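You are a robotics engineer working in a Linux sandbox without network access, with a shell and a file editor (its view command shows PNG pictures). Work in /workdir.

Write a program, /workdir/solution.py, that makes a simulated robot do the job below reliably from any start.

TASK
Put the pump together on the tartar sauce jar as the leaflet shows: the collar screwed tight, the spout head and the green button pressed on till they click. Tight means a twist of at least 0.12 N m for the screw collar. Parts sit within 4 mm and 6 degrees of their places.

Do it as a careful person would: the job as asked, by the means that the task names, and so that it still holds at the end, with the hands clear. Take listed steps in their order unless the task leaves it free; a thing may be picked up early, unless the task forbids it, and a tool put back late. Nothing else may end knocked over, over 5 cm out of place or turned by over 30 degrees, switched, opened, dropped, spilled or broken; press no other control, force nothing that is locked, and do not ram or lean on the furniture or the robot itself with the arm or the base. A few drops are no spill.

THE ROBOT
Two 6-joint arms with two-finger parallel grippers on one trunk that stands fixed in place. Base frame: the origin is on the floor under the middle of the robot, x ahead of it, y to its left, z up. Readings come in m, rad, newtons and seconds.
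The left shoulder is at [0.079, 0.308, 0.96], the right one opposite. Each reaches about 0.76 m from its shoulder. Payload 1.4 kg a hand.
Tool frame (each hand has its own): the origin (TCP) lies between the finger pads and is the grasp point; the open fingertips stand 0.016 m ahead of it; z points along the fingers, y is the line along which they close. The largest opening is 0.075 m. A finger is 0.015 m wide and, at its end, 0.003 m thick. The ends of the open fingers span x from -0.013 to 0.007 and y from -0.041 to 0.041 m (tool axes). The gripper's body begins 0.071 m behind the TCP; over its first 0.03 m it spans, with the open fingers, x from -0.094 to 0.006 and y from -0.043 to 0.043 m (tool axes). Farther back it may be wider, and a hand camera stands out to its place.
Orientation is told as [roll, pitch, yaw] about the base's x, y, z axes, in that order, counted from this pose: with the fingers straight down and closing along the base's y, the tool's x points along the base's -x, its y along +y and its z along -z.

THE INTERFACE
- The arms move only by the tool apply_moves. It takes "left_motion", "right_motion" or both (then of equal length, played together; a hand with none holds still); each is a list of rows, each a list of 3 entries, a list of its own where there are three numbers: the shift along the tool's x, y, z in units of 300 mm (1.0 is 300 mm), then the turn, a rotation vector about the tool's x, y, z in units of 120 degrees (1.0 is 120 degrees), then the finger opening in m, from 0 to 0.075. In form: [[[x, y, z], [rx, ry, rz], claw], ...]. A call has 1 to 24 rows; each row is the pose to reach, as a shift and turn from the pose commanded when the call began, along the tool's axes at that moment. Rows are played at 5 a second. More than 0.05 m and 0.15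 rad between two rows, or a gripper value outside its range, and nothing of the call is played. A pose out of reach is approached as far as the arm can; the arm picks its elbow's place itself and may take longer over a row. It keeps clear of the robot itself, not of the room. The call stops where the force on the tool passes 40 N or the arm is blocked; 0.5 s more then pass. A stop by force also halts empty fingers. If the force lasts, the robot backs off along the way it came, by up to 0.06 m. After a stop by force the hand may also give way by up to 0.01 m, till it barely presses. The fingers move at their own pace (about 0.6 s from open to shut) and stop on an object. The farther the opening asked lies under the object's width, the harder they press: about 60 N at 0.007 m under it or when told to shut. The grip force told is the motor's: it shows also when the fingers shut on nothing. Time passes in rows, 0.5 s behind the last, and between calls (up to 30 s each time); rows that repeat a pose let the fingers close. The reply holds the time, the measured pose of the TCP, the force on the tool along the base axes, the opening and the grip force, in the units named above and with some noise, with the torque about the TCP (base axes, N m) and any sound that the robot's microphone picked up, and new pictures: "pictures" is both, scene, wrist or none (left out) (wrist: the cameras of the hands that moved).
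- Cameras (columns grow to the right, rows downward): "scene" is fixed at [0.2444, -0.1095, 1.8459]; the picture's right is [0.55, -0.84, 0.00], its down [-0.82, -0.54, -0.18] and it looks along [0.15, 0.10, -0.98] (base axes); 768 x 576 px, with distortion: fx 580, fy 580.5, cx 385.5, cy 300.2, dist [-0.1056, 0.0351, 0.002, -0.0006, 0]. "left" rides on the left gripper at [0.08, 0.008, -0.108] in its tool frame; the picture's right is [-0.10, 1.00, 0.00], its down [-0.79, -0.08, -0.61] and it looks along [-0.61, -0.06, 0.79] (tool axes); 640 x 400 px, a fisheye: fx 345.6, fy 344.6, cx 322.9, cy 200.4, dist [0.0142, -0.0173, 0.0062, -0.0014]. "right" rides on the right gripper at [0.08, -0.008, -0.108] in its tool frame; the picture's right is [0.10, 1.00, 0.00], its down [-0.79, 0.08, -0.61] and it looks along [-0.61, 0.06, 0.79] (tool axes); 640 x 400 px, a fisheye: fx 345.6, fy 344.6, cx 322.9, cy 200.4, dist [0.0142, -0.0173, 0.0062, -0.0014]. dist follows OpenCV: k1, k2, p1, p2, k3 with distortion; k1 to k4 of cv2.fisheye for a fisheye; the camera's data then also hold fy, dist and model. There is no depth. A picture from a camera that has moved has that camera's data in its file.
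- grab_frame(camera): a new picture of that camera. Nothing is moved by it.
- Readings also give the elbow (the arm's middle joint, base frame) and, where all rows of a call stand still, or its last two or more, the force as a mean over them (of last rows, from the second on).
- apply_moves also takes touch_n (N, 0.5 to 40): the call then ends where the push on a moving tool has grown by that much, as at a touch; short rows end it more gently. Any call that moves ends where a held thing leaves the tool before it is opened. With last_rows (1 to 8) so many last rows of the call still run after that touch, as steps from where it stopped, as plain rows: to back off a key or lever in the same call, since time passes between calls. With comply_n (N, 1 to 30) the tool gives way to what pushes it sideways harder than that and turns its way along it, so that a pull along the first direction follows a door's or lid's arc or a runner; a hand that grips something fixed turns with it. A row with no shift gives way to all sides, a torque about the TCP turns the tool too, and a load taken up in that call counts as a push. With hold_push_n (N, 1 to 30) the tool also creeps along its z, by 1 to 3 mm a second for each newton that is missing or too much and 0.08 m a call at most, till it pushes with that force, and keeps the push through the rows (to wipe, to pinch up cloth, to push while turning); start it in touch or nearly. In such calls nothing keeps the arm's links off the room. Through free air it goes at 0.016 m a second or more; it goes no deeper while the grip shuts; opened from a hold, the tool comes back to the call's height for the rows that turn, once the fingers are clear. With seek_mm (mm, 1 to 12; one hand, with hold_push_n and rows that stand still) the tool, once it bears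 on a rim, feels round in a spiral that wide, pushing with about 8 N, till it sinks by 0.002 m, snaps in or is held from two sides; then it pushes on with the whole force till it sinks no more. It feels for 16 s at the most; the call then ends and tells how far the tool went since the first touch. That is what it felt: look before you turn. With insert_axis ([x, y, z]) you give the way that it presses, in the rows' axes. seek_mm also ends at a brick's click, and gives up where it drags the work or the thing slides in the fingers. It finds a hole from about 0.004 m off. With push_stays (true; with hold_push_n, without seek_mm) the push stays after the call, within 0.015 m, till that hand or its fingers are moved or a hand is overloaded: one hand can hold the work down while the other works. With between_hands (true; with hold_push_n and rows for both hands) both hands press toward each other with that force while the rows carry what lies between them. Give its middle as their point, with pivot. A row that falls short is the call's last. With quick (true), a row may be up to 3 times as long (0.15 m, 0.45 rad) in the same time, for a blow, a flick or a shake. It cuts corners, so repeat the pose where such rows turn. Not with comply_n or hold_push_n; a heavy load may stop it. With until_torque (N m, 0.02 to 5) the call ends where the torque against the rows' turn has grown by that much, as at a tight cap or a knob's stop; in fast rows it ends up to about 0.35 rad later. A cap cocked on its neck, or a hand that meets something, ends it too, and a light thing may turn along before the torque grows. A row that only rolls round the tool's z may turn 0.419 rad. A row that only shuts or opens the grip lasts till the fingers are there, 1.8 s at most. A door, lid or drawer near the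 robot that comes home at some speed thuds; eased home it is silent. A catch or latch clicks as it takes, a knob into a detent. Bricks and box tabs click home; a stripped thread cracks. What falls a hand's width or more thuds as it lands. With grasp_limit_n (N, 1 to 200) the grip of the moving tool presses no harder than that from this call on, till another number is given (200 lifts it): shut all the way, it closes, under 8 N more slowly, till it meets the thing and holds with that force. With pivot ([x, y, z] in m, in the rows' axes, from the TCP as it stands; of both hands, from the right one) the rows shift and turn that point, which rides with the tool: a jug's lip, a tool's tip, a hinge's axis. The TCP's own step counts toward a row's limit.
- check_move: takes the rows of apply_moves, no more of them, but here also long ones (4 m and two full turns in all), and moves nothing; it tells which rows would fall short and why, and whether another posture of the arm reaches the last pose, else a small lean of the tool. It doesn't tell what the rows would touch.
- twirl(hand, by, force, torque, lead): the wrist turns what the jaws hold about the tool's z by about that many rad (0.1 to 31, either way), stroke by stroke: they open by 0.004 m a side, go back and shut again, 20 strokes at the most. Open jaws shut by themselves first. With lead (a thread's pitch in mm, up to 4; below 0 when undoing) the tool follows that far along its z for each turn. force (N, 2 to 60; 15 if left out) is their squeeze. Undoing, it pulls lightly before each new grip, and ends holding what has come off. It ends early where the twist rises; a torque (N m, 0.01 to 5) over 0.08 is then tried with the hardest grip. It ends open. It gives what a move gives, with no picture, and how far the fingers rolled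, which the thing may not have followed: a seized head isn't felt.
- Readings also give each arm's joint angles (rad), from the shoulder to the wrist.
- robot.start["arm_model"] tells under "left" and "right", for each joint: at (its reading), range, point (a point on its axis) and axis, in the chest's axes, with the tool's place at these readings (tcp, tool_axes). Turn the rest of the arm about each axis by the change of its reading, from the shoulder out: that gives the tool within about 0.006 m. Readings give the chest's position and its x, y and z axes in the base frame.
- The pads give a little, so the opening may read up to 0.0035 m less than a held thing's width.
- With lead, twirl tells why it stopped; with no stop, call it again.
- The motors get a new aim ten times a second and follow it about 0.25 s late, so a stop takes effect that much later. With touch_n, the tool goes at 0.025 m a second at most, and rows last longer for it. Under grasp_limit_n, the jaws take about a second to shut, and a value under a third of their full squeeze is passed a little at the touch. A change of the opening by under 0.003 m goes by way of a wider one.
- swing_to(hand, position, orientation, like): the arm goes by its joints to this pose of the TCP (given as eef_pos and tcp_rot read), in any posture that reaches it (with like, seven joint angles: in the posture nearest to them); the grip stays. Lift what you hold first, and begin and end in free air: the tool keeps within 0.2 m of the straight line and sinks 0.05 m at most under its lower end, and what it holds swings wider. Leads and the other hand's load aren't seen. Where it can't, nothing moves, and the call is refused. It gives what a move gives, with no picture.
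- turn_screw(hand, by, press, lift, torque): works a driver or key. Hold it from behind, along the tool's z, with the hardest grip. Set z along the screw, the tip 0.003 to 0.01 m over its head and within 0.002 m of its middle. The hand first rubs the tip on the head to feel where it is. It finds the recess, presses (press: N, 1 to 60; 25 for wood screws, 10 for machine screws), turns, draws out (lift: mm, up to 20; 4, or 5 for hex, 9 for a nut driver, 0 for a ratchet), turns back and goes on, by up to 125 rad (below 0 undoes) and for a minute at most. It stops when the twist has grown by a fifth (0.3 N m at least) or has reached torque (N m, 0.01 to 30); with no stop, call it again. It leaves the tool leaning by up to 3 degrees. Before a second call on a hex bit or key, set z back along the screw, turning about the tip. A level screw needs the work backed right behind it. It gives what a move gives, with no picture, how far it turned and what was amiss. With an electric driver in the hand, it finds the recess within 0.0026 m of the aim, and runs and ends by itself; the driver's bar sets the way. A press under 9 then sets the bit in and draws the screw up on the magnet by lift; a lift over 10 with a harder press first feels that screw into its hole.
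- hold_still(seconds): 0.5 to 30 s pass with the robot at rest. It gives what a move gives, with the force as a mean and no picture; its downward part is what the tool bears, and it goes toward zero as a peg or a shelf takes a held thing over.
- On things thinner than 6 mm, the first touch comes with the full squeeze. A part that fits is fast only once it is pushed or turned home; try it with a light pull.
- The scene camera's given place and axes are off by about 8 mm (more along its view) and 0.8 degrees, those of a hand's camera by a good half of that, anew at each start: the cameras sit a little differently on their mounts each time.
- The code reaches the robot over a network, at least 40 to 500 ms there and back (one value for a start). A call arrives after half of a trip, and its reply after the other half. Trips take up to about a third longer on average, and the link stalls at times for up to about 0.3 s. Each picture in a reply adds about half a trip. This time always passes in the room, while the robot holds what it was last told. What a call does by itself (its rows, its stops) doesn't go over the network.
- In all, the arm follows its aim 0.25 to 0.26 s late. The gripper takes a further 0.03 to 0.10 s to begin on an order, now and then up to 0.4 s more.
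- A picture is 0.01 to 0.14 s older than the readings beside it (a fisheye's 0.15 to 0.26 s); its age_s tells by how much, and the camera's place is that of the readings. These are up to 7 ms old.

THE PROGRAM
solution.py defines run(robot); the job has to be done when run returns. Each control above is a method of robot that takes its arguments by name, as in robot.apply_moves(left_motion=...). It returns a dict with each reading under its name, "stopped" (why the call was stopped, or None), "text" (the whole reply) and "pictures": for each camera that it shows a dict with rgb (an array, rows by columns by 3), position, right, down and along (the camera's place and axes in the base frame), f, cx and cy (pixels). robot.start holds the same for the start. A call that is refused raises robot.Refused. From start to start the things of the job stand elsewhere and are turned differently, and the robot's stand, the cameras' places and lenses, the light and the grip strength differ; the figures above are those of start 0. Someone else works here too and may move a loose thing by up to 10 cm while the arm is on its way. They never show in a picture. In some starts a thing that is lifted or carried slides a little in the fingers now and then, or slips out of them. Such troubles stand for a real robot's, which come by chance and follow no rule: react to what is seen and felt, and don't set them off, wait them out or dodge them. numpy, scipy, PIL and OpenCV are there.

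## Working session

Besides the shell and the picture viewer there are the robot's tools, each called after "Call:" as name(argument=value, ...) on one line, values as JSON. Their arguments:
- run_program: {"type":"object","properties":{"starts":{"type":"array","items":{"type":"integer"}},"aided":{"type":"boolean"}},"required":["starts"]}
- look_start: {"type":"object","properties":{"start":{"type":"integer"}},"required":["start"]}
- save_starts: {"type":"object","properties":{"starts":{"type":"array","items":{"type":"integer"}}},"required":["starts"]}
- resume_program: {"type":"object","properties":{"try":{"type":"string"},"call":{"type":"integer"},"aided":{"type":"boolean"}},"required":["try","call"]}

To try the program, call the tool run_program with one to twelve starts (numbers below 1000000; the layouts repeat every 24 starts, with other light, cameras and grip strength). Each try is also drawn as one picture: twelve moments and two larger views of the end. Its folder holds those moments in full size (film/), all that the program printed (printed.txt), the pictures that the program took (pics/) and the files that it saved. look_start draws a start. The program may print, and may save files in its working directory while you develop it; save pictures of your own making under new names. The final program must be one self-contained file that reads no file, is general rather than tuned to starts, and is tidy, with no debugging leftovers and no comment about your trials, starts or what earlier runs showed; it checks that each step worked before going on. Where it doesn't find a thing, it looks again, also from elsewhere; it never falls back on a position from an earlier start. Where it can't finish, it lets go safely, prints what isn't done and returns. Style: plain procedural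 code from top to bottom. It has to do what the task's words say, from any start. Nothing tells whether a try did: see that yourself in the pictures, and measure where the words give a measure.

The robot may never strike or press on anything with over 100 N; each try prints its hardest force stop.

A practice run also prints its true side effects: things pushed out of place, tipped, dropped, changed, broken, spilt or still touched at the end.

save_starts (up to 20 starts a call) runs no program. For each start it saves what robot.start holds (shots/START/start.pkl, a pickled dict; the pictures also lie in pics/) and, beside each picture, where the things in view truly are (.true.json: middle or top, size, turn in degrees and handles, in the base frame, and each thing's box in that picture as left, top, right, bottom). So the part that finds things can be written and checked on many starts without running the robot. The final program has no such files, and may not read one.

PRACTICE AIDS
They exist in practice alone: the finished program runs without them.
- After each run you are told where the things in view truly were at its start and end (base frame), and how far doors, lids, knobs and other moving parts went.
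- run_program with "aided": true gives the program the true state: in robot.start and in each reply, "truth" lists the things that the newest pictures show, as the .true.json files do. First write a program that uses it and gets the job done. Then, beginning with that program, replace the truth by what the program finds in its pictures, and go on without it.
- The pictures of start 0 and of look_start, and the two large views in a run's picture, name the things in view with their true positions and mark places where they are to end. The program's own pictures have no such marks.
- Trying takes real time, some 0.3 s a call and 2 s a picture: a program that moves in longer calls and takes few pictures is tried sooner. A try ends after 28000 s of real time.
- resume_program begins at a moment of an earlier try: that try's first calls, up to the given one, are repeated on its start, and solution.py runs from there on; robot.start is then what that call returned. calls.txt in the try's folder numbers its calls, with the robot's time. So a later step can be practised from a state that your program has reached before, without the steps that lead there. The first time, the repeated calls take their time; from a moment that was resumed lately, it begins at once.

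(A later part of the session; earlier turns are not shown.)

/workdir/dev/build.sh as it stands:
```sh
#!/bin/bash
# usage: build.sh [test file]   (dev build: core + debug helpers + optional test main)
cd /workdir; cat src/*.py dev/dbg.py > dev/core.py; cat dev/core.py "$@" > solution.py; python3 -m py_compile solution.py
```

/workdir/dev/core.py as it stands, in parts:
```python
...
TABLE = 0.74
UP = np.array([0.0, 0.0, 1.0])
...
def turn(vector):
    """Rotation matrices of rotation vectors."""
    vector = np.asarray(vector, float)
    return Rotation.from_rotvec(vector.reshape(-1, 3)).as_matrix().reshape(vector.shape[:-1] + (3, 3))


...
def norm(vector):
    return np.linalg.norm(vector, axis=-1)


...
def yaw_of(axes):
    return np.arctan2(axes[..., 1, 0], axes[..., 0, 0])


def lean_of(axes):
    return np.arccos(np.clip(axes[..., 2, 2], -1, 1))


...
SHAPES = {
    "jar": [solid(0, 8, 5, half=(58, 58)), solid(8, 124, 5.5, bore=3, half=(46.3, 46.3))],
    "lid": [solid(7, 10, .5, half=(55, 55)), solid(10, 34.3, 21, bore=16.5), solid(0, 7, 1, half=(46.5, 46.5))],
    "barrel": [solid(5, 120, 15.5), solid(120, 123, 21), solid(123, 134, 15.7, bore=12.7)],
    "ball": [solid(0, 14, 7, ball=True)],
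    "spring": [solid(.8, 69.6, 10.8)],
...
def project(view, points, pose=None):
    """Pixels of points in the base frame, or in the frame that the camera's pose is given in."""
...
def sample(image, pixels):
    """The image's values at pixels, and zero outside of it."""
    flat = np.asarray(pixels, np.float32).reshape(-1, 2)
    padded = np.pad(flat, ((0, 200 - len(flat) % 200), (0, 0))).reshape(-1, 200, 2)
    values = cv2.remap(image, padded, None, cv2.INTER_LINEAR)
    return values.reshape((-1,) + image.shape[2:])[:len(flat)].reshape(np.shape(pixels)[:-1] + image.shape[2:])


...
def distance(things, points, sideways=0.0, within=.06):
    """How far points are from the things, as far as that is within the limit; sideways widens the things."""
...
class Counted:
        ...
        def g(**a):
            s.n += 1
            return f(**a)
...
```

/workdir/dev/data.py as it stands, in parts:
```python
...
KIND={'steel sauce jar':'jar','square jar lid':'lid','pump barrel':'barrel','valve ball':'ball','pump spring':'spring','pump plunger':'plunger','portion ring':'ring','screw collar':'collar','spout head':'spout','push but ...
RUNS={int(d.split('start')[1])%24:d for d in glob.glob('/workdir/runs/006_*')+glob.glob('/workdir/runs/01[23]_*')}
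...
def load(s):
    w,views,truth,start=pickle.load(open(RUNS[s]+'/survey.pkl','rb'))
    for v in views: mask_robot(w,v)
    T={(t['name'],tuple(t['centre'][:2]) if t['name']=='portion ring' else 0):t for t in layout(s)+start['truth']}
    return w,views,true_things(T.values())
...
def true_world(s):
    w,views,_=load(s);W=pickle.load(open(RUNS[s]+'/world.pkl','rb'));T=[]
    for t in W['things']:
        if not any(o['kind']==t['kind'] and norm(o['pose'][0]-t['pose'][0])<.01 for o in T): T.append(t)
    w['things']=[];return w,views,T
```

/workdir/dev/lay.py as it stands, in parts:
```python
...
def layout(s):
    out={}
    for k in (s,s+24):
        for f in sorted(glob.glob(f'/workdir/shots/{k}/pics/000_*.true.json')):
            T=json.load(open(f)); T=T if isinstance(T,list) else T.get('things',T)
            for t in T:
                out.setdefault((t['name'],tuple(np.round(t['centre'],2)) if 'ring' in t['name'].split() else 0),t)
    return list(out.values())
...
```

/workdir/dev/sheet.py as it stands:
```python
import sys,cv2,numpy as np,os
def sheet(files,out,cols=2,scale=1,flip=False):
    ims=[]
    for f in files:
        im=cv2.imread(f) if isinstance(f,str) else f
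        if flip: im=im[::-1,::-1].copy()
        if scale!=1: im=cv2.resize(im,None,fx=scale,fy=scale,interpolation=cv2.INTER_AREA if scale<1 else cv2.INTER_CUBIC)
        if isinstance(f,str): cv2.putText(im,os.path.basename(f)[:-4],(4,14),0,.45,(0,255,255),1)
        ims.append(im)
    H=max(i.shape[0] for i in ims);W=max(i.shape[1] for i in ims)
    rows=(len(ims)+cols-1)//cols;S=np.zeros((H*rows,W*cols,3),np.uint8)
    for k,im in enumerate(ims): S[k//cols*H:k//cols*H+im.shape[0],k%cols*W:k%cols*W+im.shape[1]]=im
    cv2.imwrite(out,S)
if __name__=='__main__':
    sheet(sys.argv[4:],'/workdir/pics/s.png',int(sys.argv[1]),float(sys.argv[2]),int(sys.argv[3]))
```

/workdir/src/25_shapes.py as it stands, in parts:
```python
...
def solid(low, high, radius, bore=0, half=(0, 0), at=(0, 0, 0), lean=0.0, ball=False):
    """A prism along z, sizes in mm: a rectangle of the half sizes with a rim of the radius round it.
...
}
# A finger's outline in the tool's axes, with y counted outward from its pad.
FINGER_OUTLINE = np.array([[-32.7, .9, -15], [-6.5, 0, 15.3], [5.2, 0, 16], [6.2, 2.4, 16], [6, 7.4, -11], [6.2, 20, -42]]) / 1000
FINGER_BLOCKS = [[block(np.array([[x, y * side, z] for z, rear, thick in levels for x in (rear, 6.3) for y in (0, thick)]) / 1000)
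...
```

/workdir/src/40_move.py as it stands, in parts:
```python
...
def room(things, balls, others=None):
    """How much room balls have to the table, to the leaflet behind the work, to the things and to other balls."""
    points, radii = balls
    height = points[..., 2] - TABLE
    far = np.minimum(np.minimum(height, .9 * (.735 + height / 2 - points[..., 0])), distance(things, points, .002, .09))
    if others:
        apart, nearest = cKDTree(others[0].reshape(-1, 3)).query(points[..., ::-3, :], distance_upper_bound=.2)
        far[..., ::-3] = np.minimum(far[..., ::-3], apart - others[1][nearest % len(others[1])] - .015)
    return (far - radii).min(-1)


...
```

```bash
cd /workdir; cat > src/45_find.py <<'E'
# ---------------------------------------------------------------- finding things

CELL = .004
LEVELS = np.array([.004, .009, .017, .026, .045, .065, .09, .118])
GRID = np.stack(np.meshgrid(np.arange(.244, .76, CELL), np.arange(-.6, .6, CELL), TABLE, indexing="ij"), -1)[:, :, 0]
# How things look beside the table's wood: lightness, blueness, greenness and fine detail, and how much each varies.
COLOURS = {"wood": ((0, .01, 0, -4.9), (.2, .07, .025, .5)), "board": ((-.19, .58, -.08, -5.1), (.15, .04, .025, .45)),
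           "jar": ((-.3, .4, -.04, -4.4), (.45, .1, .04, .8)), "lid": ((-.12, .48, -.07, -5), (.2, .05, .025, .55)),
           "barrel": ((-.03, .34, -.05, -5.1), (.2, .09, .025, .45)), "ball": ((-.16, .34, -.06, -2.95), (.18, .13, .03, .45)),
           "spring": ((-.18, .33, -.06, -2.7), (.2, .18, .03, .4)), "plunger": ((-.45, .32, -.06, -4.6), (.13, .1, .03, .55)),
           "collar": ((-1.08, .49, -.08, -3.9), (.28, .08, .04, 1)), "ring": ((-.6, 1.38, -.12, -2.6), (.35, .22, .06, .8)),
           "spout": ((.18, .44, -.06, -4.1), (.25, .07, .025, .65)), "button": ((-.46, .63, .45, -4.1), (.22, .15, .13, .9))}


def colour_picture(view):
    """The view in the terms of COLOURS."""
    if "colours" not in view:
        logs = np.log(cv2.GaussianBlur(view["rgb"].astype(np.float32), (0, 0), .8) + 8)
        table = GRID[::4, ::4].reshape(-1, 3)
        pixels = project(view, table)
        seen = sample(logs, pixels)
        wood = (sample(view["free"], pixels) > 0) & (seen[:, 0] - seen[:, 2] > .2) & ((table - view["pose"][0]) @ view["pose"][1][:, 2] > 0)
        logs -= np.median(seen[wood], 0) if wood.sum() > 10 else (5.1, 4.9, 4.6)
        light = logs.mean(-1)
        detail = np.log(cv2.GaussianBlur(np.abs(light - cv2.medianBlur(light, 5)), (0, 0), 1.5) + .004)
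        view["colours"] = np.dstack([light, logs[..., 2] - logs[..., 0], logs[..., 1] - (logs[..., 0] + logs[..., 2]) / 2, detail]).astype(np.float32)
    return view["colours"]


def likeness(colours, name):
    mean, spread = np.float32(COLOURS[name])
    off = (colours - mean) / spread
    return (1 + np.einsum("ij,ij->i", off, off) / 8) ** -6 / spread.prod()


def floor_height(things, points):
    """The height of the table under points, or of the board that lies there."""
    flat = points * [1, 1, 0] + UP * (TABLE + .002)
    return TABLE + .008 * (distance([thing for thing in things if "board" in thing["kind"]], flat, within=.01) < 0)


def carve(views, floor, names, levels=LEVELS):
    """For each of the named colours, how much each cell over the floor shows it in all the views."""
    cells = (floor + levels[:, None, None, None] * UP).reshape(-1, 3).astype(np.float32)
    sums, counts = np.full((len(names), len(cells)), np.log(.1), np.float32), np.ones(len(cells), np.float32)
    for view in views:
        pose = tuple(part.astype(np.float32) for part in view["pose"])
        near = np.flatnonzero(((cells - pose[0]) @ pose[1][:, 2] > .08) & ((view["name"] == "scene") | (norm(cells - pose[0]) < .6)))
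        pixels = project(view, cells[near], pose)
        shown = sample(view["free"], pixels) > 0
        near, colours = near[shown], sample(colour_picture(view), pixels[shown])
        wood, board = likeness(colours, "wood") * 3 + 10, likeness(colours, "board")
        for row, name in zip(sums, names):
            own = likeness(colours, name)
            row[near] += np.log(own / (own + wood + board * (name != "board")) + .04)
        counts[near] += 1
    return dict(zip(names, np.exp(sums / counts).reshape((len(names), len(levels)) + floor.shape[:2])))


def attitudes(kind):
    """The ways in which a thing may rest, as poses over a point of the floor."""
    yaws = {"jar": (10, 90), "lid": (10, 90), "spout": (12, 360), "pump board": (6, 180), "spout board": (6, 180)}.get(kind, (1, 1))
    poses = [(np.zeros(3), turn(UP * np.radians(yaw))) for yaw in range(0, yaws[1], yaws[0])]
    leans = {"barrel": (.6, 1.52), "spring": (np.pi / 2,), "plunger": (1.63,), "ring": (np.pi / 2,)}.get(kind, ())
    for lean in leans:
        for yaw in range(0, 180 if lean == np.pi / 2 else 360, 15):
            axes = turn(UP * np.radians(yaw)) @ turn([0, lean, 0])
            poses.append((UP * SHAPES[kind][0]["radius"] * np.sin(lean) - axes[:, 2] * [1, 1, 0] * SHAPES[kind][0]["high"] / 2, axes))
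    return poses


def guesses(kind, volume, floor, things, count):
    """The likeliest places of a thing in a carved volume, each with its "colour" score."""
    half = int(max(norm(part["middle"]) + part["size"] for part in SHAPES[kind]) / CELL) + 4
    around = np.stack(np.meshgrid(LEVELS[:len(volume)], *[np.arange(-half, half + 1) * CELL] * 2, indexing="ij"), -1)[..., [1, 2, 0]]
    found = []
    for position, axes in attitudes(kind):
        far = distance([dict(kind=kind, pose=(position, axes))], around, within=.02)
        inside = far < -.0005
        beside = (far > .004) & (far < .009) & inside.any((1, 2), keepdims=True) & ~inside.any(0)
        kernel = np.float32(inside / inside.sum() - .7 * beside / beside.sum())
        score = sum(cv2.filter2D(level, -1, weights, borderType=cv2.BORDER_CONSTANT) for level, weights in zip(volume, kernel) if weights.any())
        peaks = np.argwhere((score == cv2.dilate(score, np.ones((7, 7)))) & (score > .03))
        for i, k in peaks[np.argsort(-score[tuple(peaks.T)])[:12]]:
            found.append(dict(kind=kind, pose=(floor[i, k] + position, axes), colour=score[i, k]))
    kept = []
    for guess in sorted(found, key=lambda guess: -guess["colour"]):
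        middle, up = middle_of(guess), guess["pose"][1][:, 2]
        twins = [norm(middle_of(other) - middle) < .025 and abs(other["pose"][1][:, 2] @ up) > .9 for other in kept]
        if len(kept) < count and not any(twins) and distance(things, middle) > -.001:
            kept.append(guess)
    return kept


def middle_of(thing):
    return thing["pose"][0] + thing["pose"][1] @ SHAPES[thing["kind"]][0]["middle"]

E
dev/build.sh; cat > dev/f1.py <<'E'
from data import *
import time,sys
for s in map(int,sys.argv[1:]):
    w,views,T=true_world(s);t0=time.time()
    B=[t for t in T if 'board' in t['kind']]
    floor=GRID*[1,1,0]+UP*floor_height(B,GRID)[...,None]
    V=carve(views,floor,[k for k in COLOURS if k not in('wood','board')]);V['pump board']=carve(views,GRID,['board'],np.array([.008]))['board'];t1=time.time();out=[]
    for k in V:
        known=[t for t in T if t['kind'] in('jar','lid') and k not in('jar','lid','pump board')]
        G=guesses(k,V[k],GRID if 'board' in k else floor,known,8);tt=[t for t in T if t['kind'][-4:]==k[-4:]]
        hit=[min(norm(middle_of(g)-middle_of(t)) for t in tt) for g in G]
        r=[i for i,h in enumerate(hit) if h<.015]
        out.append('%s %s %s/%.2f'%(k[:3],r,','.join('%.2f(%d)'%(G[i]['colour'],hit[i]*1e3) for i in r[:2]),max([g['colour'] for i,g in enumerate(G) if i not in r]+[0])))
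    print(s,'%.0f+%.0f'%(t1-t0,time.time()-t1),*out,flush=True)
E
cd dev; (timeout 280 python3 f1.py 0 1 2 3 4 5 6 7 8 9 10 11 > /tmp/o1 2>&1 &) ; timeout 280 python3 f1.py 12 13 14 15 16 17 18 19 20 21 22 23 > /tmp/o2 2>&1; sleep 5; cat /tmp/o1 /tmp/o2
```

```text
0 6+6 jar [5] 0.36(2)/0.39 lid [] /0.33 bar [6] 0.41(2)/0.46 bal [0] 0.57(1)/0.51 spr [0] 0.60(2)/0.31 plu [] /0.30 col [1] 0.32(3)/0.40 rin [0, 1, 2, 3, 4, 5, 6, 7] 0.50(2),0.46(1)/0.00 spo [0] 0.48(6)/0.45 but [0] 0.38(5)/0.05 pum [0, 1] 0.62(1),0.57(1)/0.47
1 5+6 jar [] /0.36 lid [1] 0.31(9)/0.31 bar [7] 0.41(0)/0.42 bal [0] 0.53(1)/0.51 spr [0] 0.60(1)/0.36 plu [] /0.32 col [1] 0.31(5)/0.36 rin [0, 1, 2, 3, 4, 5, 6, 7] 0.48(2),0.41(1)/0.00 spo [0] 0.52(3)/0.42 but [0] 0.48(2)/0.04 pum [0, 1] 0.60(2),0.59(2)/0.45
2 4+6 jar [3] 0.37(1)/0.51 lid [] /0.45 bar [2] 0.40(1)/0.41 bal [0] 0.55(4)/0.46 spr [0] 0.56(2)/0.37 plu [] /0.27 col [0] 0.51(3)/0.26 rin [0, 1, 2, 3, 4, 5, 6, 7] 0.49(2),0.40(1)/0.00 spo [0] 0.60(2)/0.46 but [0] 0.49(2)/0.04 pum [0, 1] 0.63(2),0.56(3)/0.47
3 5+5 jar [1] 0.27(2)/0.27 lid [] /0.26 bar [0, 4] 0.40(1),0.32(13)/0.37 bal [0] 0.64(1)/0.50 spr [0] 0.50(2)/0.29 plu [] /0.26 col [0] 0.45(7)/0.27 rin [0, 1, 2, 3, 4, 5, 6, 7] 0.55(1),0.47(0)/0.00 spo [0] 0.52(3)/0.36 but [0] 0.48(2)/0.04 pum [0, 1] 0.65(2),0.53(1)/0.50
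4 3+6 jar [0] 0.33(2)/0.30 lid [] /0.30 bar [] /0.52 bal [0] 0.58(4)/0.48 spr [0] 0.48(2)/0.34 plu [] /0.35 col [0] 0.43(8)/0.30 rin [0, 1, 2, 3, 4, 5, 6, 7] 0.52(2),0.52(2)/0.00 spo [0] 0.63(3)/0.43 but [0] 0.34(0)/0.04 pum [0, 2] 0.65(2),0.49(2)/0.49
5 4+6 jar [0] 0.39(0)/0.36 lid [] /0.28 bar [] /0.47 bal [1] 0.50(2)/0.53 spr [0] 0.64(0)/0.37 plu [] /0.41 col [0] 0.52(6)/0.32 rin [0, 1, 2, 3, 4, 5, 6, 7] 0.52(5),0.49(2)/0.00 spo [0] 0.56(2)/0.46 but [0] 0.52(8)/0.04 pum [0, 1] 0.63(2),0.57(1)/0.46
6 3+6 jar [1] 0.36(2)/0.38 lid [] /0.29 bar [0, 1, 7] 0.45(3),0.38(7)/0.35 bal [0] 0.64(1)/0.40 spr [0] 0.38(2)/0.22 plu [] /0.25 col [1] 0.36(6)/0.38 rin [0, 1, 2, 3, 4, 5, 6, 7] 0.44(5),0.44(3)/0.00 spo [0] 0.45(10)/0.29 but [0] 0.48(0)/0.04 pum [0, 1] 0.62(1),0.61(0)/0.51
7 5+5 jar [] /0.41 lid [] /0.27 bar [] /0.44 bal [0] 0.57(0)/0.54 spr [0] 0.56(1)/0.39 plu [] /0.32 col [0] 0.42(1)/0.28 rin [0, 1, 2, 3, 4, 5, 6, 7] 0.53(2),0.46(7)/0.00 spo [0] 0.56(3)/0.50 but [0] 0.49(1)/0.04 pum [0, 1] 0.64(2),0.56(2)/0.50
8 4+4 jar [0] 0.32(2)/0.31 lid [0] 0.28(6)/0.23 bar [0] 0.42(3)/0.42 bal [0] 0.65(1)/0.53 spr [0] 0.59(0)/0.30 plu [] /0.28 col [0] 0.39(3)/0.29 rin [0, 1, 2, 3, 4, 5, 6, 7] 0.49(2),0.42(2)/0.00 spo [0] 0.55(2)/0.42 but [0] 0.44(7)/0.04 pum [0, 1] 0.66(1),0.64(1)/0.50
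9 5+5 jar [0] 0.31(3)/0.28 lid [] /0.30 bar [0, 1, 2] 0.39(3),0.31(7)/0.29 bal [0] 0.50(3)/0.45 spr [0] 0.55(1)/0.31 plu [] /0.25 col [2] 0.25(1)/0.37 rin [0, 1, 2, 3, 4, 5, 6, 7] 0.42(1),0.39(1)/0.00 spo [0] 0.56(3)/0.31 but [0] 0.51(1)/0.04 pum [0, 1] 0.66(0),0.58(1)/0.50
10 4+4 jar [0] 0.42(3)/0.41 lid [3] 0.38(8)/0.42 bar [] /0.41 bal [0] 0.56(1)/0.55 spr [0] 0.55(1)/0.34 plu [] /0.27 col [0] 0.36(7)/0.28 rin [0, 1, 2, 3, 4, 5, 6, 7] 0.41(2),0.37(1)/0.00 spo [0] 0.54(7)/0.44 but [0] 0.14(4)/0.04 pum [0, 1] 0.67(1),0.52(2)/0.51
11 4+5 jar [0] 0.33(2)/0.32 lid [] /0.32 bar [4] 0.36(1)/0.42 bal [] /0.42 spr [0] 0.47(2)/0.27 plu [] /0.31 col [0] 0.43(6)/0.33 rin [0, 1, 2, 3, 4, 5, 6, 7] 0.54(1),0.47(11)/0.00 spo [0] 0.56(4)/0.49 but [0] 0.56(2)/0.04 pum [0, 1] 0.65(1),0.59(3)/0.51
12 6+6 jar [3] 0.35(6)/0.43 lid [] /0.37 bar [0] 0.46(1)/0.42 bal [1] 0.49(1)/0.54 spr [0] 0.45(1)/0.27 plu [] /0.32 col [0] 0.38(5)/0.32 rin [0, 1, 2, 3, 4, 5, 6, 7] 0.48(0),0.45(0)/0.00 spo [0] 0.52(4)/0.43 but [0] 0.48(2)/0.06 pum [0, 2] 0.65(2),0.51(1)/0.51
13 5+6 jar [4] 0.32(2)/0.34 lid [] /0.33 bar [] /0.46 bal [2] 0.47(5)/0.52 spr [0] 0.55(2)/0.36 plu [] /0.31 col [1] 0.28(5)/0.34 rin [0, 1, 2, 3, 4, 5, 6, 7] 0.47(1),0.46(0)/0.00 spo [0] 0.54(4)/0.49 but [0] 0.43(2)/0.04 pum [0, 1] 0.68(1),0.54(2)/0.53
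14 5+5 jar [] /0.39 lid [] /0.44 bar [0, 1] 0.41(12),0.39(5)/0.38 bal [1] 0.51(1)/0.54 spr [0] 0.29(2)/0.26 plu [] /0.27 col [2] 0.23(6)/0.40 rin [0, 1, 2, 3, 4, 5, 6, 7] 0.49(1),0.44(1)/0.00 spo [0] 0.44(4)/0.43 but [0] 0.27(5)/0.04 pum [0, 1] 0.57(1),0.52(1)/0.44
15 4+6 jar [0] 0.35(0)/0.33 lid [] /0.27 bar [] /0.48 bal [0] 0.60(2)/0.49 spr [0] 0.40(1)/0.35 plu [] /0.29 col [0] 0.45(6)/0.26 rin [0, 1, 2, 3, 4, 5, 6, 7] 0.28(1),0.27(2)/0.00 spo [0] 0.55(3)/0.52 but [0] 0.50(5)/0.04 pum [0, 3] 0.65(1),0.47(2)/0.49
16 4+6 jar [7] 0.33(3)/0.48 lid [] /0.36 bar [4] 0.39(4)/0.41 bal [0] 0.61(2)/0.45 spr [0] 0.56(2)/0.29 plu [] /0.28 col [1] 0.29(1)/0.32 rin [0, 1, 2, 3, 4, 5, 6, 7] 0.49(2),0.44(9)/0.00 spo [0] 0.54(3)/0.45 but [0] 0.30(2)/0.07 pum [0, 1] 0.57(3),0.57(2)/0.48
17 4+6 jar [0] 0.38(1)/0.36 lid [1] 0.26(13)/0.29 bar [1, 5] 0.43(3),0.36(9)/0.44 bal [0] 0.58(0)/0.47 spr [0] 0.62(1)/0.33 plu [] /0.42 col [0] 0.43(5)/0.28 rin [0, 1, 2, 3, 4, 5, 6, 7] 0.50(2),0.40(7)/0.00 spo [0] 0.48(2)/0.44 but [0] 0.51(1)/0.04 pum [0, 1] 0.66(1),0.64(2)/0.48
18 3+5 jar [7] 0.35(0)/0.46 lid [] /0.42 bar [] /0.45 bal [0] 0.58(1)/0.46 spr [0] 0.41(3)/0.29 plu [] /0.29 col [0] 0.37(4)/0.30 rin [0, 1, 2, 3, 4, 5, 6, 7] 0.49(1),0.40(10)/0.00 spo [0] 0.52(5)/0.47 but [0] 0.48(0)/0.08 pum [0, 1] 0.59(1),0.54(4)/0.46
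19 4+5 jar [2] 0.27(2)/0.36 lid [] /0.22 bar [0] 0.43(2)/0.34 bal [0] 0.63(2)/0.56 spr [0] 0.62(1)/0.37 plu [] /0.30 col [0] 0.44(3)/0.29 rin [0, 1, 2, 3, 4, 5, 6, 7] 0.42(5),0.41(3)/0.00 spo [0] 0.59(3)/0.39 but [0] 0.50(5)/0.05 pum [0, 1] 0.66(2),0.55(1)/0.49
20 4+5 jar [7] 0.33(1)/0.46 lid [] /0.43 bar [] /0.39 bal [1] 0.57(2)/0.59 spr [0] 0.60(2)/0.37 plu [] /0.23 col [0] 0.48(2)/0.29 rin [0, 1, 2, 3, 4, 5, 6, 7] 0.50(1),0.39(10)/0.00 spo [1] 0.44(5)/0.44 but [0] 0.46(0)/0.06 pum [0, 1] 0.56(1),0.55(1)/0.45
21 4+5 jar [7] 0.30(4)/0.43 lid [0] 0.35(6)/0.33 bar [5] 0.39(2)/0.42 bal [0] 0.61(3)/0.43 spr [0] 0.57(1)/0.34 plu [] /0.31 col [0] 0.39(8)/0.31 rin [0, 1, 2, 3, 4, 5, 6, 7] 0.44(1),0.34(7)/0.00 spo [0] 0.52(3)/0.46 but [0] 0.48(5)/0.06 pum [0, 1] 0.67(0),0.60(1)/0.53
22 4+5 jar [5] 0.35(1)/0.51 lid [] /0.42 bar [2] 0.41(2)/0.43 bal [0] 0.54(1)/0.45 spr [0] 0.56(1)/0.36 plu [] /0.31 col [1] 0.29(2)/0.34 rin [0, 1, 2, 3, 4, 5, 6, 7] 0.46(1),0.40(2)/0.00 spo [0] 0.55(5)/0.44 but [0] 0.51(7)/0.04 pum [0, 1] 0.63(2),0.55(1)/0.48
23 4+5 jar [3] 0.28(1)/0.39 lid [] /0.35 bar [] /0.45 bal [0] 0.67(1)/0.52 spr [0] 0.56(1)/0.37 plu [] /0.28 col [2] 0.26(4)/0.33 rin [0, 1, 2, 3, 4, 5, 6, 7] 0.49(2),0.44(5)/0.00 spo [0] 0.54(5)/0.50 but [0] 0.49(1)/0.10 pum [0, 1] 0.64(2),0.60(2)/0.49
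```

```bash
cd /workdir/dev; cat > /tmp/a.py <<'E'
import sys; sys.path.insert(0,'/workdir/dev')
from data import *
ims=[]
for s in (7,20):
    w,views,T=true_world(s)
    B=[t for t in T if 'board' in t['kind']]
    floor=GRID*[1,1,0]+UP*floor_height(B,GRID)[...,None]
    V=carve(views,floor,['jar','lid','barrel','plunger'])
    for k,l in (('jar',3),('jar',5),('jar',7),('lid',1),('barrel',5),('plunger',5)):
        im=cv2.cvtColor(np.uint8(np.clip(V[k][l],0,1)*255),cv2.COLOR_GRAY2BGR)
        for t in T:
            if t['kind']==k: p=(t['pose'][0]-GRID[0,0])/CELL;cv2.circle(im,(int(p[1]),int(p[0])),2,(0,0,255),-1)
        ims.append(im[::-1,::-1].copy())
sheet(ims,'/workdir/pics/s.png',3,1.2)
E
timeout 100 python3 /tmp/a.py && echo ok
```

```text
ok
```

View /workdir/pics/s.png

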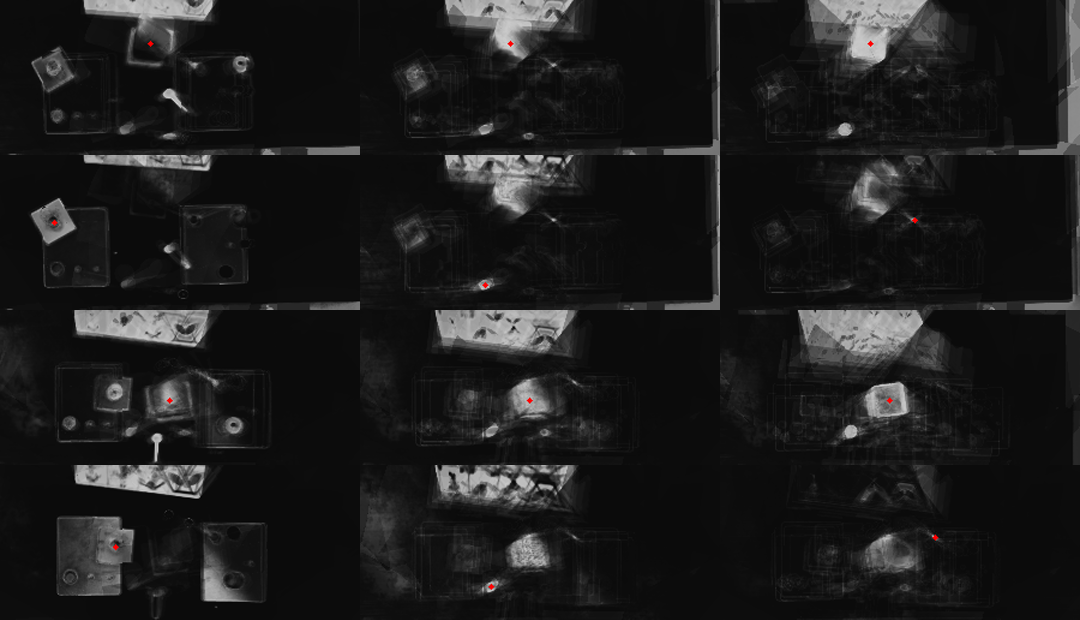

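```bash
cd /workdir/dev; cat > /tmp/a.py <<'E'
import sys; sys.path.insert(0,'/workdir/dev')
from data import *
for s in range(24):
    L=layout(s);print(s,[(t['name'][:14],t['centre'],t['size'],t['yaw'],t['tilt']) for t in L if t['name'] not in KIND], [(t['name'][5:9],t['yaw']) for t in L if 'board' in t['name']], 'maxx',max(t['centre'][0]+t['size'][0]/2 for t in L if t['name'] in KIND and 'board' not in t['name']).__round__(3))
E
timeout 100 python3 /tmp/a.py | cut -c1-250
```

```text
0 [] [('pump', -91.0), ('spou', -90.0)] maxx 0.69
1 [] [('spou', -90.0), ('pump', -95.0)] maxx 0.683
2 [] [('spou', -90.0), ('pump', -90.0)] maxx 0.621
3 [] [('spou', -90.0), ('pump', -90.0)] maxx 0.72
4 [] [('pump', -91.0), ('spou', -90.0)] maxx 0.68
5 [] [('pump', -97.0), ('spou', -90.0)] maxx 0.671
6 [] [('spou', -90.0), ('pump', -91.0)] maxx 0.678
7 [] [('spou', -90.0), ('pump', -90.0)] maxx 0.663
8 [] [('spou', -90.0), ('pump', -89.0)] maxx 0.675
9 [] [('pump', -90.0), ('spou', -86.0)] maxx 0.756
10 [] [('pump', -90.0), ('spou', -88.0)] maxx 0.664
11 [] [('pump', -92.0), ('spou', -90.0)] maxx 0.642
12 [] [('pump', -89.0), ('spou', -90.0)] maxx 0.618
13 [] [('spou', -90.0), ('pump', -98.0)] maxx 0.701
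14 [] [('spou', -90.0), ('pump', -93.0)] maxx 0.622
15 [] [('pump', -90.0), ('spou', -90.0)] maxx 0.696
16 [] [('pump', -90.0), ('spou', -90.0)] maxx 0.591
17 [] [('spou', -93.0), ('pump', -90.0)] maxx 0.683
18 [] [('spou', -90.0), ('pump', -90.0)] maxx 0.654
19 [] [('pump', -93.0), ('spou', -90.0)] maxx 0.709
20 [] [('spou', -90.0), ('pump', -89.0)] maxx 0.613
21 [] [('pump', -90.0), ('spou', -90.0)] maxx 0.659
22 [] [('spou', -90.0), ('pump', -89.0)] maxx 0.619
23 [] [('spou', -90.0), ('pump', -90.0)] maxx 0.648
```

```bash
cd /workdir/dev; cat > /tmp/a.py <<'E'
import sys; sys.path.insert(0,'/workdir/dev')
from data import *
import json
for s in range(24):
    w,views,truth,start=pickle.load(open(RUNS[s]+'/survey.pkl','rb'))
    T=(truth or [])+start.get('truth',[])
    for f in glob.glob(f'/workdir/shots/{s}/pics/*.true.json'):
        J=json.load(open(f));T+=J if isinstance(J,list) else J.get('things',J)
    o={t['name']:t for t in T if t['name'] not in KIND};j=[t for t in T if 'sauce jar' in t['name']][0];b=[t for t in T if 'pump board' in t['name']][0]
    print(s,[(k[-10:],t['centre'],t['size'],t['yaw'],t['tilt']) for k,t in o.items()],'jar',j['centre'][:2],'b',b['centre'][:2])
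E
timeout 200 python3 /tmp/a.py | cut -c1-200
```

```text
0 [] jar [0.367, -0.1] b [0.489, 0.155]
1 [] jar [0.619, -0.034] b [0.525, 0.225]
2 [] jar [0.53, 0.034] b [0.452, 0.278]
3 [] jar [0.626, 0.049] b [0.545, 0.285]
4 [] jar [0.427, 0.124] b [0.513, 0.351]
5 [] jar [0.442, 0.081] b [0.545, 0.359]
6 [] jar [0.614, -0.079] b [0.502, 0.141]
7 [] jar [0.599, 0.086] b [0.445, 0.335]
8 [] jar [0.611, -0.034] b [0.48, 0.193]
9 [] jar [0.692, 0.027] b [0.545, 0.235]
10 [] jar [0.447, 0.092] b [0.445, 0.285]
11 [] jar [0.577, 0.057] b [0.477, 0.277]
12 [] jar [0.554, 0.055] b [0.439, 0.28]
13 [] jar [0.573, 0.005] b [0.516, 0.263]
14 [] jar [0.458, -0.101] b [0.43, 0.164]
15 [] jar [0.5, 0.024] b [0.495, 0.235]
16 [] jar [0.478, -0.075] b [0.445, 0.185]
17 [] jar [0.586, 0.006] b [0.492, 0.233]
18 [] jar [0.456, 0.002] b [0.445, 0.235]
19 [] jar [0.64, 0.075] b [0.503, 0.311]
20 [] jar [0.463, 0.041] b [0.462, 0.306]
21 [] jar [0.595, -0.017] b [0.445, 0.235]
22 [] jar [0.474, -0.019] b [0.458, 0.232]
23 [] jar [0.575, -0.017] b [0.464, 0.197]
```

```bash
cd /workdir; python3 - <<'E'
import re
p='src/45_find.py';s=open(p).read()
s=s.replace("np.arange(.244, .76, CELL)","np.arange(.244, .8, CELL)")
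s=s.replace('''"button": ((-.46, .63, .45, -4.1), (.22, .15, .13, .9))}''','''"button": ((-.46, .63, .45, -4.1), (.22, .15, .13, .9)),
           "leaflet": ((.1, .44, -.06, -4), (.4, .08, .03, 1.2))}''')
s=s.replace('''def attitudes(kind):''','''def find_leaflet(white):
    """The leaflet that stands behind the work, if its foot shows in a carved level."""
    mask = cv2.morphologyEx(np.uint8(cv2.blur(white, (3, 3)) > .3), cv2.MORPH_OPEN, np.ones((3, 9), np.uint8))
    labels = cv2.connectedComponents(mask)[1]
    mask = labels == np.bincount(labels[-2], labels[-2] > 0).argmax()
    columns = np.flatnonzero(mask.any(0))
    if not 60 < len(columns) < 160:
        return []
    front = GRID[mask.argmax(0)[columns], columns][len(columns) // 4:-len(columns) // 4]
    half = len(front) // 2
    left, right = np.median(front[half:], 0), np.median(front[:half], 0)
    return [dict(kind="leaflet", pose=((left + right) / 2, turn(UP * np.arctan2(right[0] - left[0], left[1] - right[1]))))]


def attitudes(kind):''')
s=s.replace('''    found = []
    for position''','''    cells = floor + LEVELS[:len(volume), None, None, None] * UP
    found, volume = [], volume * (distance([thing for thing in things if thing["kind"] in ("leaflet", "jar", "barrel")], cells, within=.01) > .004)
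    for position''')
open(p,'w').write(s)
p='src/25_shapes.py';s=open(p).read()
s=s.replace('''}
# A finger's''','''    "leaflet": [solid(0, 330, 1, half=(60, 200), at=(55, 0, -27), lean=.46)],
}
# A finger's''')
open(p,'w').write(s)
p='src/40_move.py';s=open(p).read()
s=s.replace('''to the table, to the leaflet behind the work, to the things''','''to the table, to the things''')
s=s.replace('''    height = points[..., 2] - TABLE
    far = np.minimum(np.minimum(height, .9 * (.735 + height / 2 - points[..., 0])), distance(things, points, .002, .09))''','''    far = np.minimum(points[..., 2] - TABLE, distance(things, points, .002, .09))''')
open(p,'w').write(s)
E
dev/build.sh; cat > dev/f1.py <<'E'
from data import *
import time,sys
for s in map(int,sys.argv[1:]):
    w,views,T=true_world(s);t0=time.time()
    B=[t for t in T if 'board' in t['kind']]
    floor=GRID*[1,1,0]+UP*floor_height(B,GRID)[...,None]
    V=carve(views,floor,['jar','lid','barrel','ball','plunger','collar','leaflet']);t1=time.time();out=[]
    L=find_leaflet(V.pop('leaflet')[0]);out.append(str([(l['pose'][0][:2],round(np.degrees(yaw_of(l['pose'][1])))) for l in L]))
    for k in V:
        order=['jar','lid','barrel','plunger','collar','spout','spring','ring','ball']
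        known=L+[t for t in T if t['kind'] in order[:order.index(k)]]
        G=guesses(k,V[k],floor,known,6);tt=[t for t in T if t['kind']==k]
        hit=[min(norm(middle_of(g)-middle_of(t)) for t in tt) for g in G]
        r=[i for i,h in enumerate(hit) if h<.015]
        out.append('%s %s %s/%.2f'%(k[:3],r[:1],','.join('%.2f(%d)'%(G[i]['colour'],hit[i]*1e3) for i in r[:1]),max([g['colour'] for i,g in enumerate(G) if i not in r]+[0])))
    print(s,*out,flush=True)
E
cd dev; (timeout 280 python3 f1.py 0 1 2 3 4 5 6 7 8 9 10 11 > /tmp/o1 2>&1 &) ; timeout 280 python3 f1.py 12 13 14 15 16 17 18 19 20 21 22 23 > /tmp/o2 2>&1; sleep 5; cat /tmp/o1 /tmp/o2 | sed 's/array//'
```

```text
0 [(([ 0.72, -0.01]), 2)] jar [0] 0.36(2)/0.36 lid [] /0.32 bar [1] 0.43(4)/0.43 bal [0] 0.57(1)/0.47 plu [] /0.29 col [1] 0.32(3)/0.40
1 [(([ 0.74, -0.04]), 0)] jar [] /0.36 lid [1] 0.31(9)/0.31 bar [0] 0.41(0)/0.35 bal [0] 0.53(1)/0.39 plu [] /0.31 col [1] 0.31(5)/0.36
2 [(([ 0.7, -0. ]), 10)] jar [0] 0.37(1)/0.34 lid [] /0.32 bar [0] 0.40(1)/0.38 bal [0] 0.55(4)/0.44 plu [] /0.27 col [0] 0.51(3)/0.26
3 [] jar [4] 0.27(2)/0.35 lid [] /0.28 bar [1] 0.40(1)/0.44 bal [0] 0.64(1)/0.50 plu [] /0.26 col [0] 0.45(7)/0.17
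4 [(([0.75, 0.19]), 6)] jar [0] 0.33(2)/0.30 lid [] /0.29 bar [] /0.39 bal [0] 0.58(4)/0.51 plu [] /0.35 col [0] 0.43(8)/0.30
5 [(([0.75, 0.11]), -2)] jar [0] 0.39(0)/0.36 lid [] /0.28 bar [] /0.38 bal [0] 0.50(2)/0.44 plu [] /0.41 col [0] 0.52(6)/0.33
6 [(([ 0.76, -0.12]), -2)] jar [1] 0.36(2)/0.38 lid [] /0.28 bar [0] 0.45(3)/0.37 bal [0] 0.65(1)/0.51 plu [] /0.25 col [1] 0.36(6)/0.38
7 [(([0.72, 0.11]), -6)] jar [] /0.39 lid [] /0.22 bar [4] 0.37(3)/0.41 bal [0] 0.57(0)/0.37 plu [] /0.31 col [0] 0.42(1)/0.28
8 [(([ 0.74, -0.04]), 0)] jar [0] 0.32(2)/0.31 lid [0] 0.28(6)/0.23 bar [0] 0.42(3)/0.36 bal [0] 0.65(1)/0.54 plu [] /0.29 col [0] 0.40(3)/0.25
9 [] jar [3] 0.27(3)/0.33 lid [] /0.30 bar [0] 0.38(3)/0.29 bal [0] 0.50(3)/0.46 plu [] /0.26 col [1] 0.25(1)/0.38
10 [(([0.69, 0.06]), 2)] jar [0] 0.42(3)/0.39 lid [0] 0.37(8)/0.16 bar [] /0.36 bal [0] 0.56(1)/0.40 plu [] /0.25 col [0] 0.36(7)/0.25
11 [(([0.74, 0.03]), -18)] jar [0] 0.33(3)/0.31 lid [] /0.31 bar [3] 0.36(1)/0.39 bal [5] 0.28(2)/0.42 plu [] /0.31 col [0] 0.43(6)/0.31
12 [(([0.7 , 0.14]), -12)] jar [0] 0.35(6)/0.35 lid [] /0.36 bar [0] 0.46(1)/0.36 bal [1] 0.49(1)/0.54 plu [] /0.27 col [0] 0.38(5)/0.31
13 [(([ 0.73, -0.05]), -2)] jar [1] 0.32(2)/0.32 lid [] /0.33 bar [] /0.37 bal [1] 0.47(5)/0.51 plu [] /0.31 col [1] 0.28(5)/0.34
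14 [(([ 0.68, -0.  ]), 10)] jar [5] 0.23(1)/0.24 lid [] /0.16 bar [0] 0.41(12)/0.36 bal [0] 0.51(1)/0.42 plu [] /0.28 col [1] 0.23(6)/0.40
15 [(([0.73, 0.01]), 0)] jar [0] 0.35(0)/0.31 lid [] /0.27 bar [3] 0.38(3)/0.40 bal [0] 0.60(2)/0.46 plu [] /0.29 col [0] 0.45(6)/0.26
16 [(([ 0.67, -0.13]), -8)] jar [0] 0.34(3)/0.30 lid [] /0.30 bar [4] 0.39(4)/0.45 bal [0] 0.61(2)/0.38 plu [] /0.28 col [1] 0.29(1)/0.31
17 [(([0.73, 0.12]), -8)] jar [0] 0.38(1)/0.37 lid [0] 0.25(13)/0.25 bar [0] 0.43(3)/0.35 bal [0] 0.58(0)/0.44 plu [] /0.29 col [0] 0.43(5)/0.28
18 [(([ 0.69, -0.11]), 0)] jar [0] 0.35(0)/0.31 lid [] /0.37 bar [] /0.40 bal [0] 0.58(1)/0.50 plu [] /0.27 col [0] 0.37(4)/0.30
19 [(([0.77, 0.09]), 2)] jar [2] 0.27(2)/0.38 lid [] /0.23 bar [0] 0.43(2)/0.41 bal [0] 0.62(2)/0.41 plu [] /0.30 col [0] 0.44(3)/0.26
20 [(([0.67, 0.13]), -8)] jar [0] 0.34(1)/0.28 lid [] /0.43 bar [] /0.41 bal [0] 0.57(2)/0.56 plu [] /0.23 col [0] 0.48(2)/0.29
21 [(([0.7 , 0.03]), -4)] jar [3] 0.30(4)/0.36 lid [0] 0.35(6)/0.32 bar [0] 0.39(2)/0.36 bal [0] 0.61(3)/0.41 plu [] /0.22 col [0] 0.39(8)/0.30
22 [(([ 0.69, -0.05]), 2)] jar [0] 0.35(1)/0.32 lid [] /0.28 bar [0] 0.42(2)/0.38 bal [0] 0.54(1)/0.42 plu [] /0.24 col [1] 0.29(2)/0.33
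23 [(([ 0.72, -0.15]), -18)] jar [0] 0.28(1)/0.28 lid [] /0.25 bar [] /0.41 bal [0] 0.67(1)/0.40 plu [] /0.28 col [1] 0.27(4)/0.33
```

```bash
cd /workdir; python3 - <<'E'
p='src/45_find.py';s=open(p).read()
s=s.replace("inside = far < -.0005","inside = far < 0")
s=s.replace('''[thing for thing in things if thing["kind"] in ("leaflet", "jar", "barrel")], cells, within=.01) > .004)''','''[thing for thing in things if "board" not in thing["kind"]], cells, within=.01) > .003)''')
open(p,'w').write(s)
p='dev/f1.py';s=open(p).read()
s=s.replace("order=['jar','lid','barrel','plunger','collar','spout','spring','ring','ball']","order=['jar','lid','ring','button','spout','spring','barrel','plunger','collar','ball']")
s=s.replace("""max([g['colour'] for i,g in enumerate(G) if i not in r]+[0])))""","""max([g['colour'] for i,g in enumerate(G) if i not in r]+[0]))+('' if 0 in r else '%s%d'%(middle_of(G[0])[:2]-middle_of(tt[0])[:2],np.degrees(lean_of(G[0]['pose'][1])))))""").replace("out.append(str([(l","str(str([(l")
open(p,'w').write(s)
E
dev/build.sh; cd dev; (timeout 280 python3 f1.py 0 1 2 3 4 5 6 7 8 9 10 11 > /tmp/o1 2>&1 &) ; timeout 280 python3 f1.py 12 13 14 15 16 17 18 19 20 21 22 23 > /tmp/o2 2>&1; sleep 5; cat /tmp/o1 /tmp/o2 | sed 's/array//'
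```

```text
0 jar [0] 0.36(2)/0.36 lid [0] 0.39(2)/0.29 bar [0] 0.43(4)/0.39 bal [0] 0.57(1)/0.51 plu [] /0.24[-0.31 -0.34]0 col [1] 0.32(3)/0.40[0.02 0.44]0
1 jar [] /0.36[0.08 0.  ]0 lid [0] 0.41(1)/0.10 bar [0] 0.41(0)/0.34 bal [0] 0.53(1)/0.39 plu [] /0.31[-0.32 -0.38]0 col [1] 0.31(5)/0.36[0.03 0.63]0
2 jar [0] 0.37(1)/0.34 lid [0] 0.43(3)/0.09 bar [0] 0.40(1)/0.35 bal [0] 0.55(4)/0.43 plu [] /0.23[-0.28 -0.49]93 col [0] 0.51(3)/0.26
3 jar [4] 0.27(2)/0.35[0.13 0.02]0 lid [] /0.28[ 0.02 -0.01]0 bar [1] 0.40(1)/0.43[ 0.36 -0.4 ]87 bal [0] 0.64(1)/0.42 plu [] /0.25[-0.36 -0.41]0 col [0] 0.45(7)/0.17
4 jar [0] 0.33(2)/0.30 lid [0] 0.34(7)/0.20 bar [] /0.41[ 0.3  -0.28]34 bal [0] 0.58(4)/0.49 plu [] /0.34[-0.29 -0.54]0 col [0] 0.43(8)/0.30
5 jar [0] 0.39(0)/0.36 lid [0] 0.37(3)/0.17 bar [] /0.38[ 0.4  -0.29]34 bal [0] 0.50(2)/0.46 plu [] /0.40[-0.32 -0.51]0 col [0] 0.52(6)/0.33
6 jar [1] 0.36(2)/0.38[0.03 0.01]0 lid [0] 0.36(4)/0.14 bar [0] 0.45(3)/0.38 bal [0] 0.65(1)/0.51 plu [] /0.25[-0.32 -0.32]0 col [1] 0.36(6)/0.38[0.07 0.6 ]0
7 jar [] /0.39[ 0.07 -0.  ]0 lid [0] 0.29(1)/0.13 bar [3] 0.37(3)/0.40[-0.07 -0.73]87 bal [0] 0.57(0)/0.37 plu [] /0.31[-0.29 -0.25]0 col [0] 0.42(1)/0.28
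8 jar [0] 0.32(2)/0.31 lid [0] 0.37(3)/0.20 bar [0] 0.42(3)/0.35 bal [0] 0.65(1)/0.54 plu [] /0.29[-0.33 -0.32]93 col [0] 0.40(3)/0.25
9 jar [3] 0.27(3)/0.33[0.04 0.01]0 lid [0] 0.35(5)/0.20 bar [0] 0.38(3)/0.29 bal [0] 0.50(3)/0.45 plu [] /0.26[-0.32 -0.44]0 col [1] 0.25(1)/0.38[0.04 0.33]0
10 jar [0] 0.42(3)/0.39 lid [0] 0.47(5)/0.14 bar [] /0.35[ 0.4  -0.41]34 bal [0] 0.56(1)/0.40 plu [] /0.23[-0.02  0.23]0 col [0] 0.36(7)/0.24
11 jar [0] 0.33(2)/0.32 lid [3] 0.25(1)/0.29[0.04 0.  ]0 bar [2] 0.36(1)/0.39[0.44 0.01]34 bal [2] 0.28(2)/0.42[ 0.09 -0.24]0 plu [] /0.31[-0.32 -0.4 ]0 col [0] 0.43(6)/0.31
12 jar [0] 0.35(6)/0.35 lid [0] 0.37(7)/0.28 bar [0] 0.46(1)/0.36 bal [1] 0.49(1)/0.54[-0.    0.16]0 plu [] /0.16[0.01 0.02]0 col [0] 0.38(5)/0.31
13 jar [1] 0.31(2)/0.32[0.03 0.01]0 lid [0] 0.42(3)/0.10 bar [] /0.37[ 0.37 -0.12]34 bal [0] 0.47(5)/0.46 plu [] /0.30[-0.32 -0.43]0 col [1] 0.28(5)/0.34[0.09 0.43]0
14 jar [] /0.25[0.22 0.05]0 lid [4] 0.12(11)/0.14[-0.17 -0.02]0 bar [0] 0.40(12)/0.35 bal [0] 0.51(1)/0.41 plu [] /0.28[-0.22  0.45]0 col [1] 0.23(6)/0.40[-0.01  0.62]0
15 jar [0] 0.35(0)/0.31 lid [0] 0.34(3)/0.17 bar [2] 0.38(3)/0.39[ 0.37 -0.44]34 bal [0] 0.60(2)/0.46 plu [] /0.28[-0.33 -0.35]93 col [0] 0.45(6)/0.26
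16 jar [0] 0.34(3)/0.30 lid [0] 0.37(1)/0.27 bar [3] 0.39(4)/0.45[ 0.24 -0.27]34 bal [0] 0.61(2)/0.38 plu [4] 0.15(7)/0.24[0.01 0.12]0 col [1] 0.29(1)/0.31[0.06 0.35]0
17 jar [0] 0.38(1)/0.36 lid [0] 0.36(7)/0.16 bar [0] 0.43(3)/0.34 bal [0] 0.58(0)/0.44 plu [] /0.23[-0.31 -0.44]0 col [0] 0.43(5)/0.28
18 jar [0] 0.35(0)/0.31 lid [0] 0.44(2)/0.11 bar [] /0.39[ 0.42 -0.4 ]34 bal [0] 0.58(1)/0.50 plu [] /0.25[-0.28 -0.44]93 col [0] 0.37(4)/0.30
19 jar [3] 0.27(2)/0.38[0.08 0.01]0 lid [0] 0.29(2)/0.21 bar [0] 0.43(2)/0.41 bal [0] 0.62(2)/0.41 plu [] /0.28[-0.29 -0.49]0 col [0] 0.44(3)/0.26
20 jar [0] 0.33(1)/0.28 lid [4] 0.21(14)/0.39[-0.13 -0.33]0 bar [] /0.41[0.41 0.17]34 bal [0] 0.57(2)/0.56 plu [2] 0.16(3)/0.20[-0.    0.16]0 col [0] 0.48(2)/0.29
21 jar [3] 0.30(4)/0.36[0.06 0.  ]0 lid [0] 0.48(5)/0.16 bar [0] 0.39(2)/0.36 bal [0] 0.61(3)/0.41 plu [] /0.24[ 0.18 -0.03]93 col [0] 0.39(8)/0.30
22 jar [0] 0.35(1)/0.32 lid [0] 0.28(3)/0.12 bar [0] 0.42(2)/0.40 bal [0] 0.54(1)/0.44 plu [] /0.17[0.01 0.19]0 col [1] 0.29(2)/0.33[0.03 0.38]0
23 jar [0] 0.28(1)/0.28 lid [0] 0.27(5)/0.24 bar [] /0.40[0.36 0.03]34 bal [0] 0.67(1)/0.40 plu [] /0.29[-0.32 -0.37]0 col [1] 0.27(4)/0.33[0.01 0.63]0
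```

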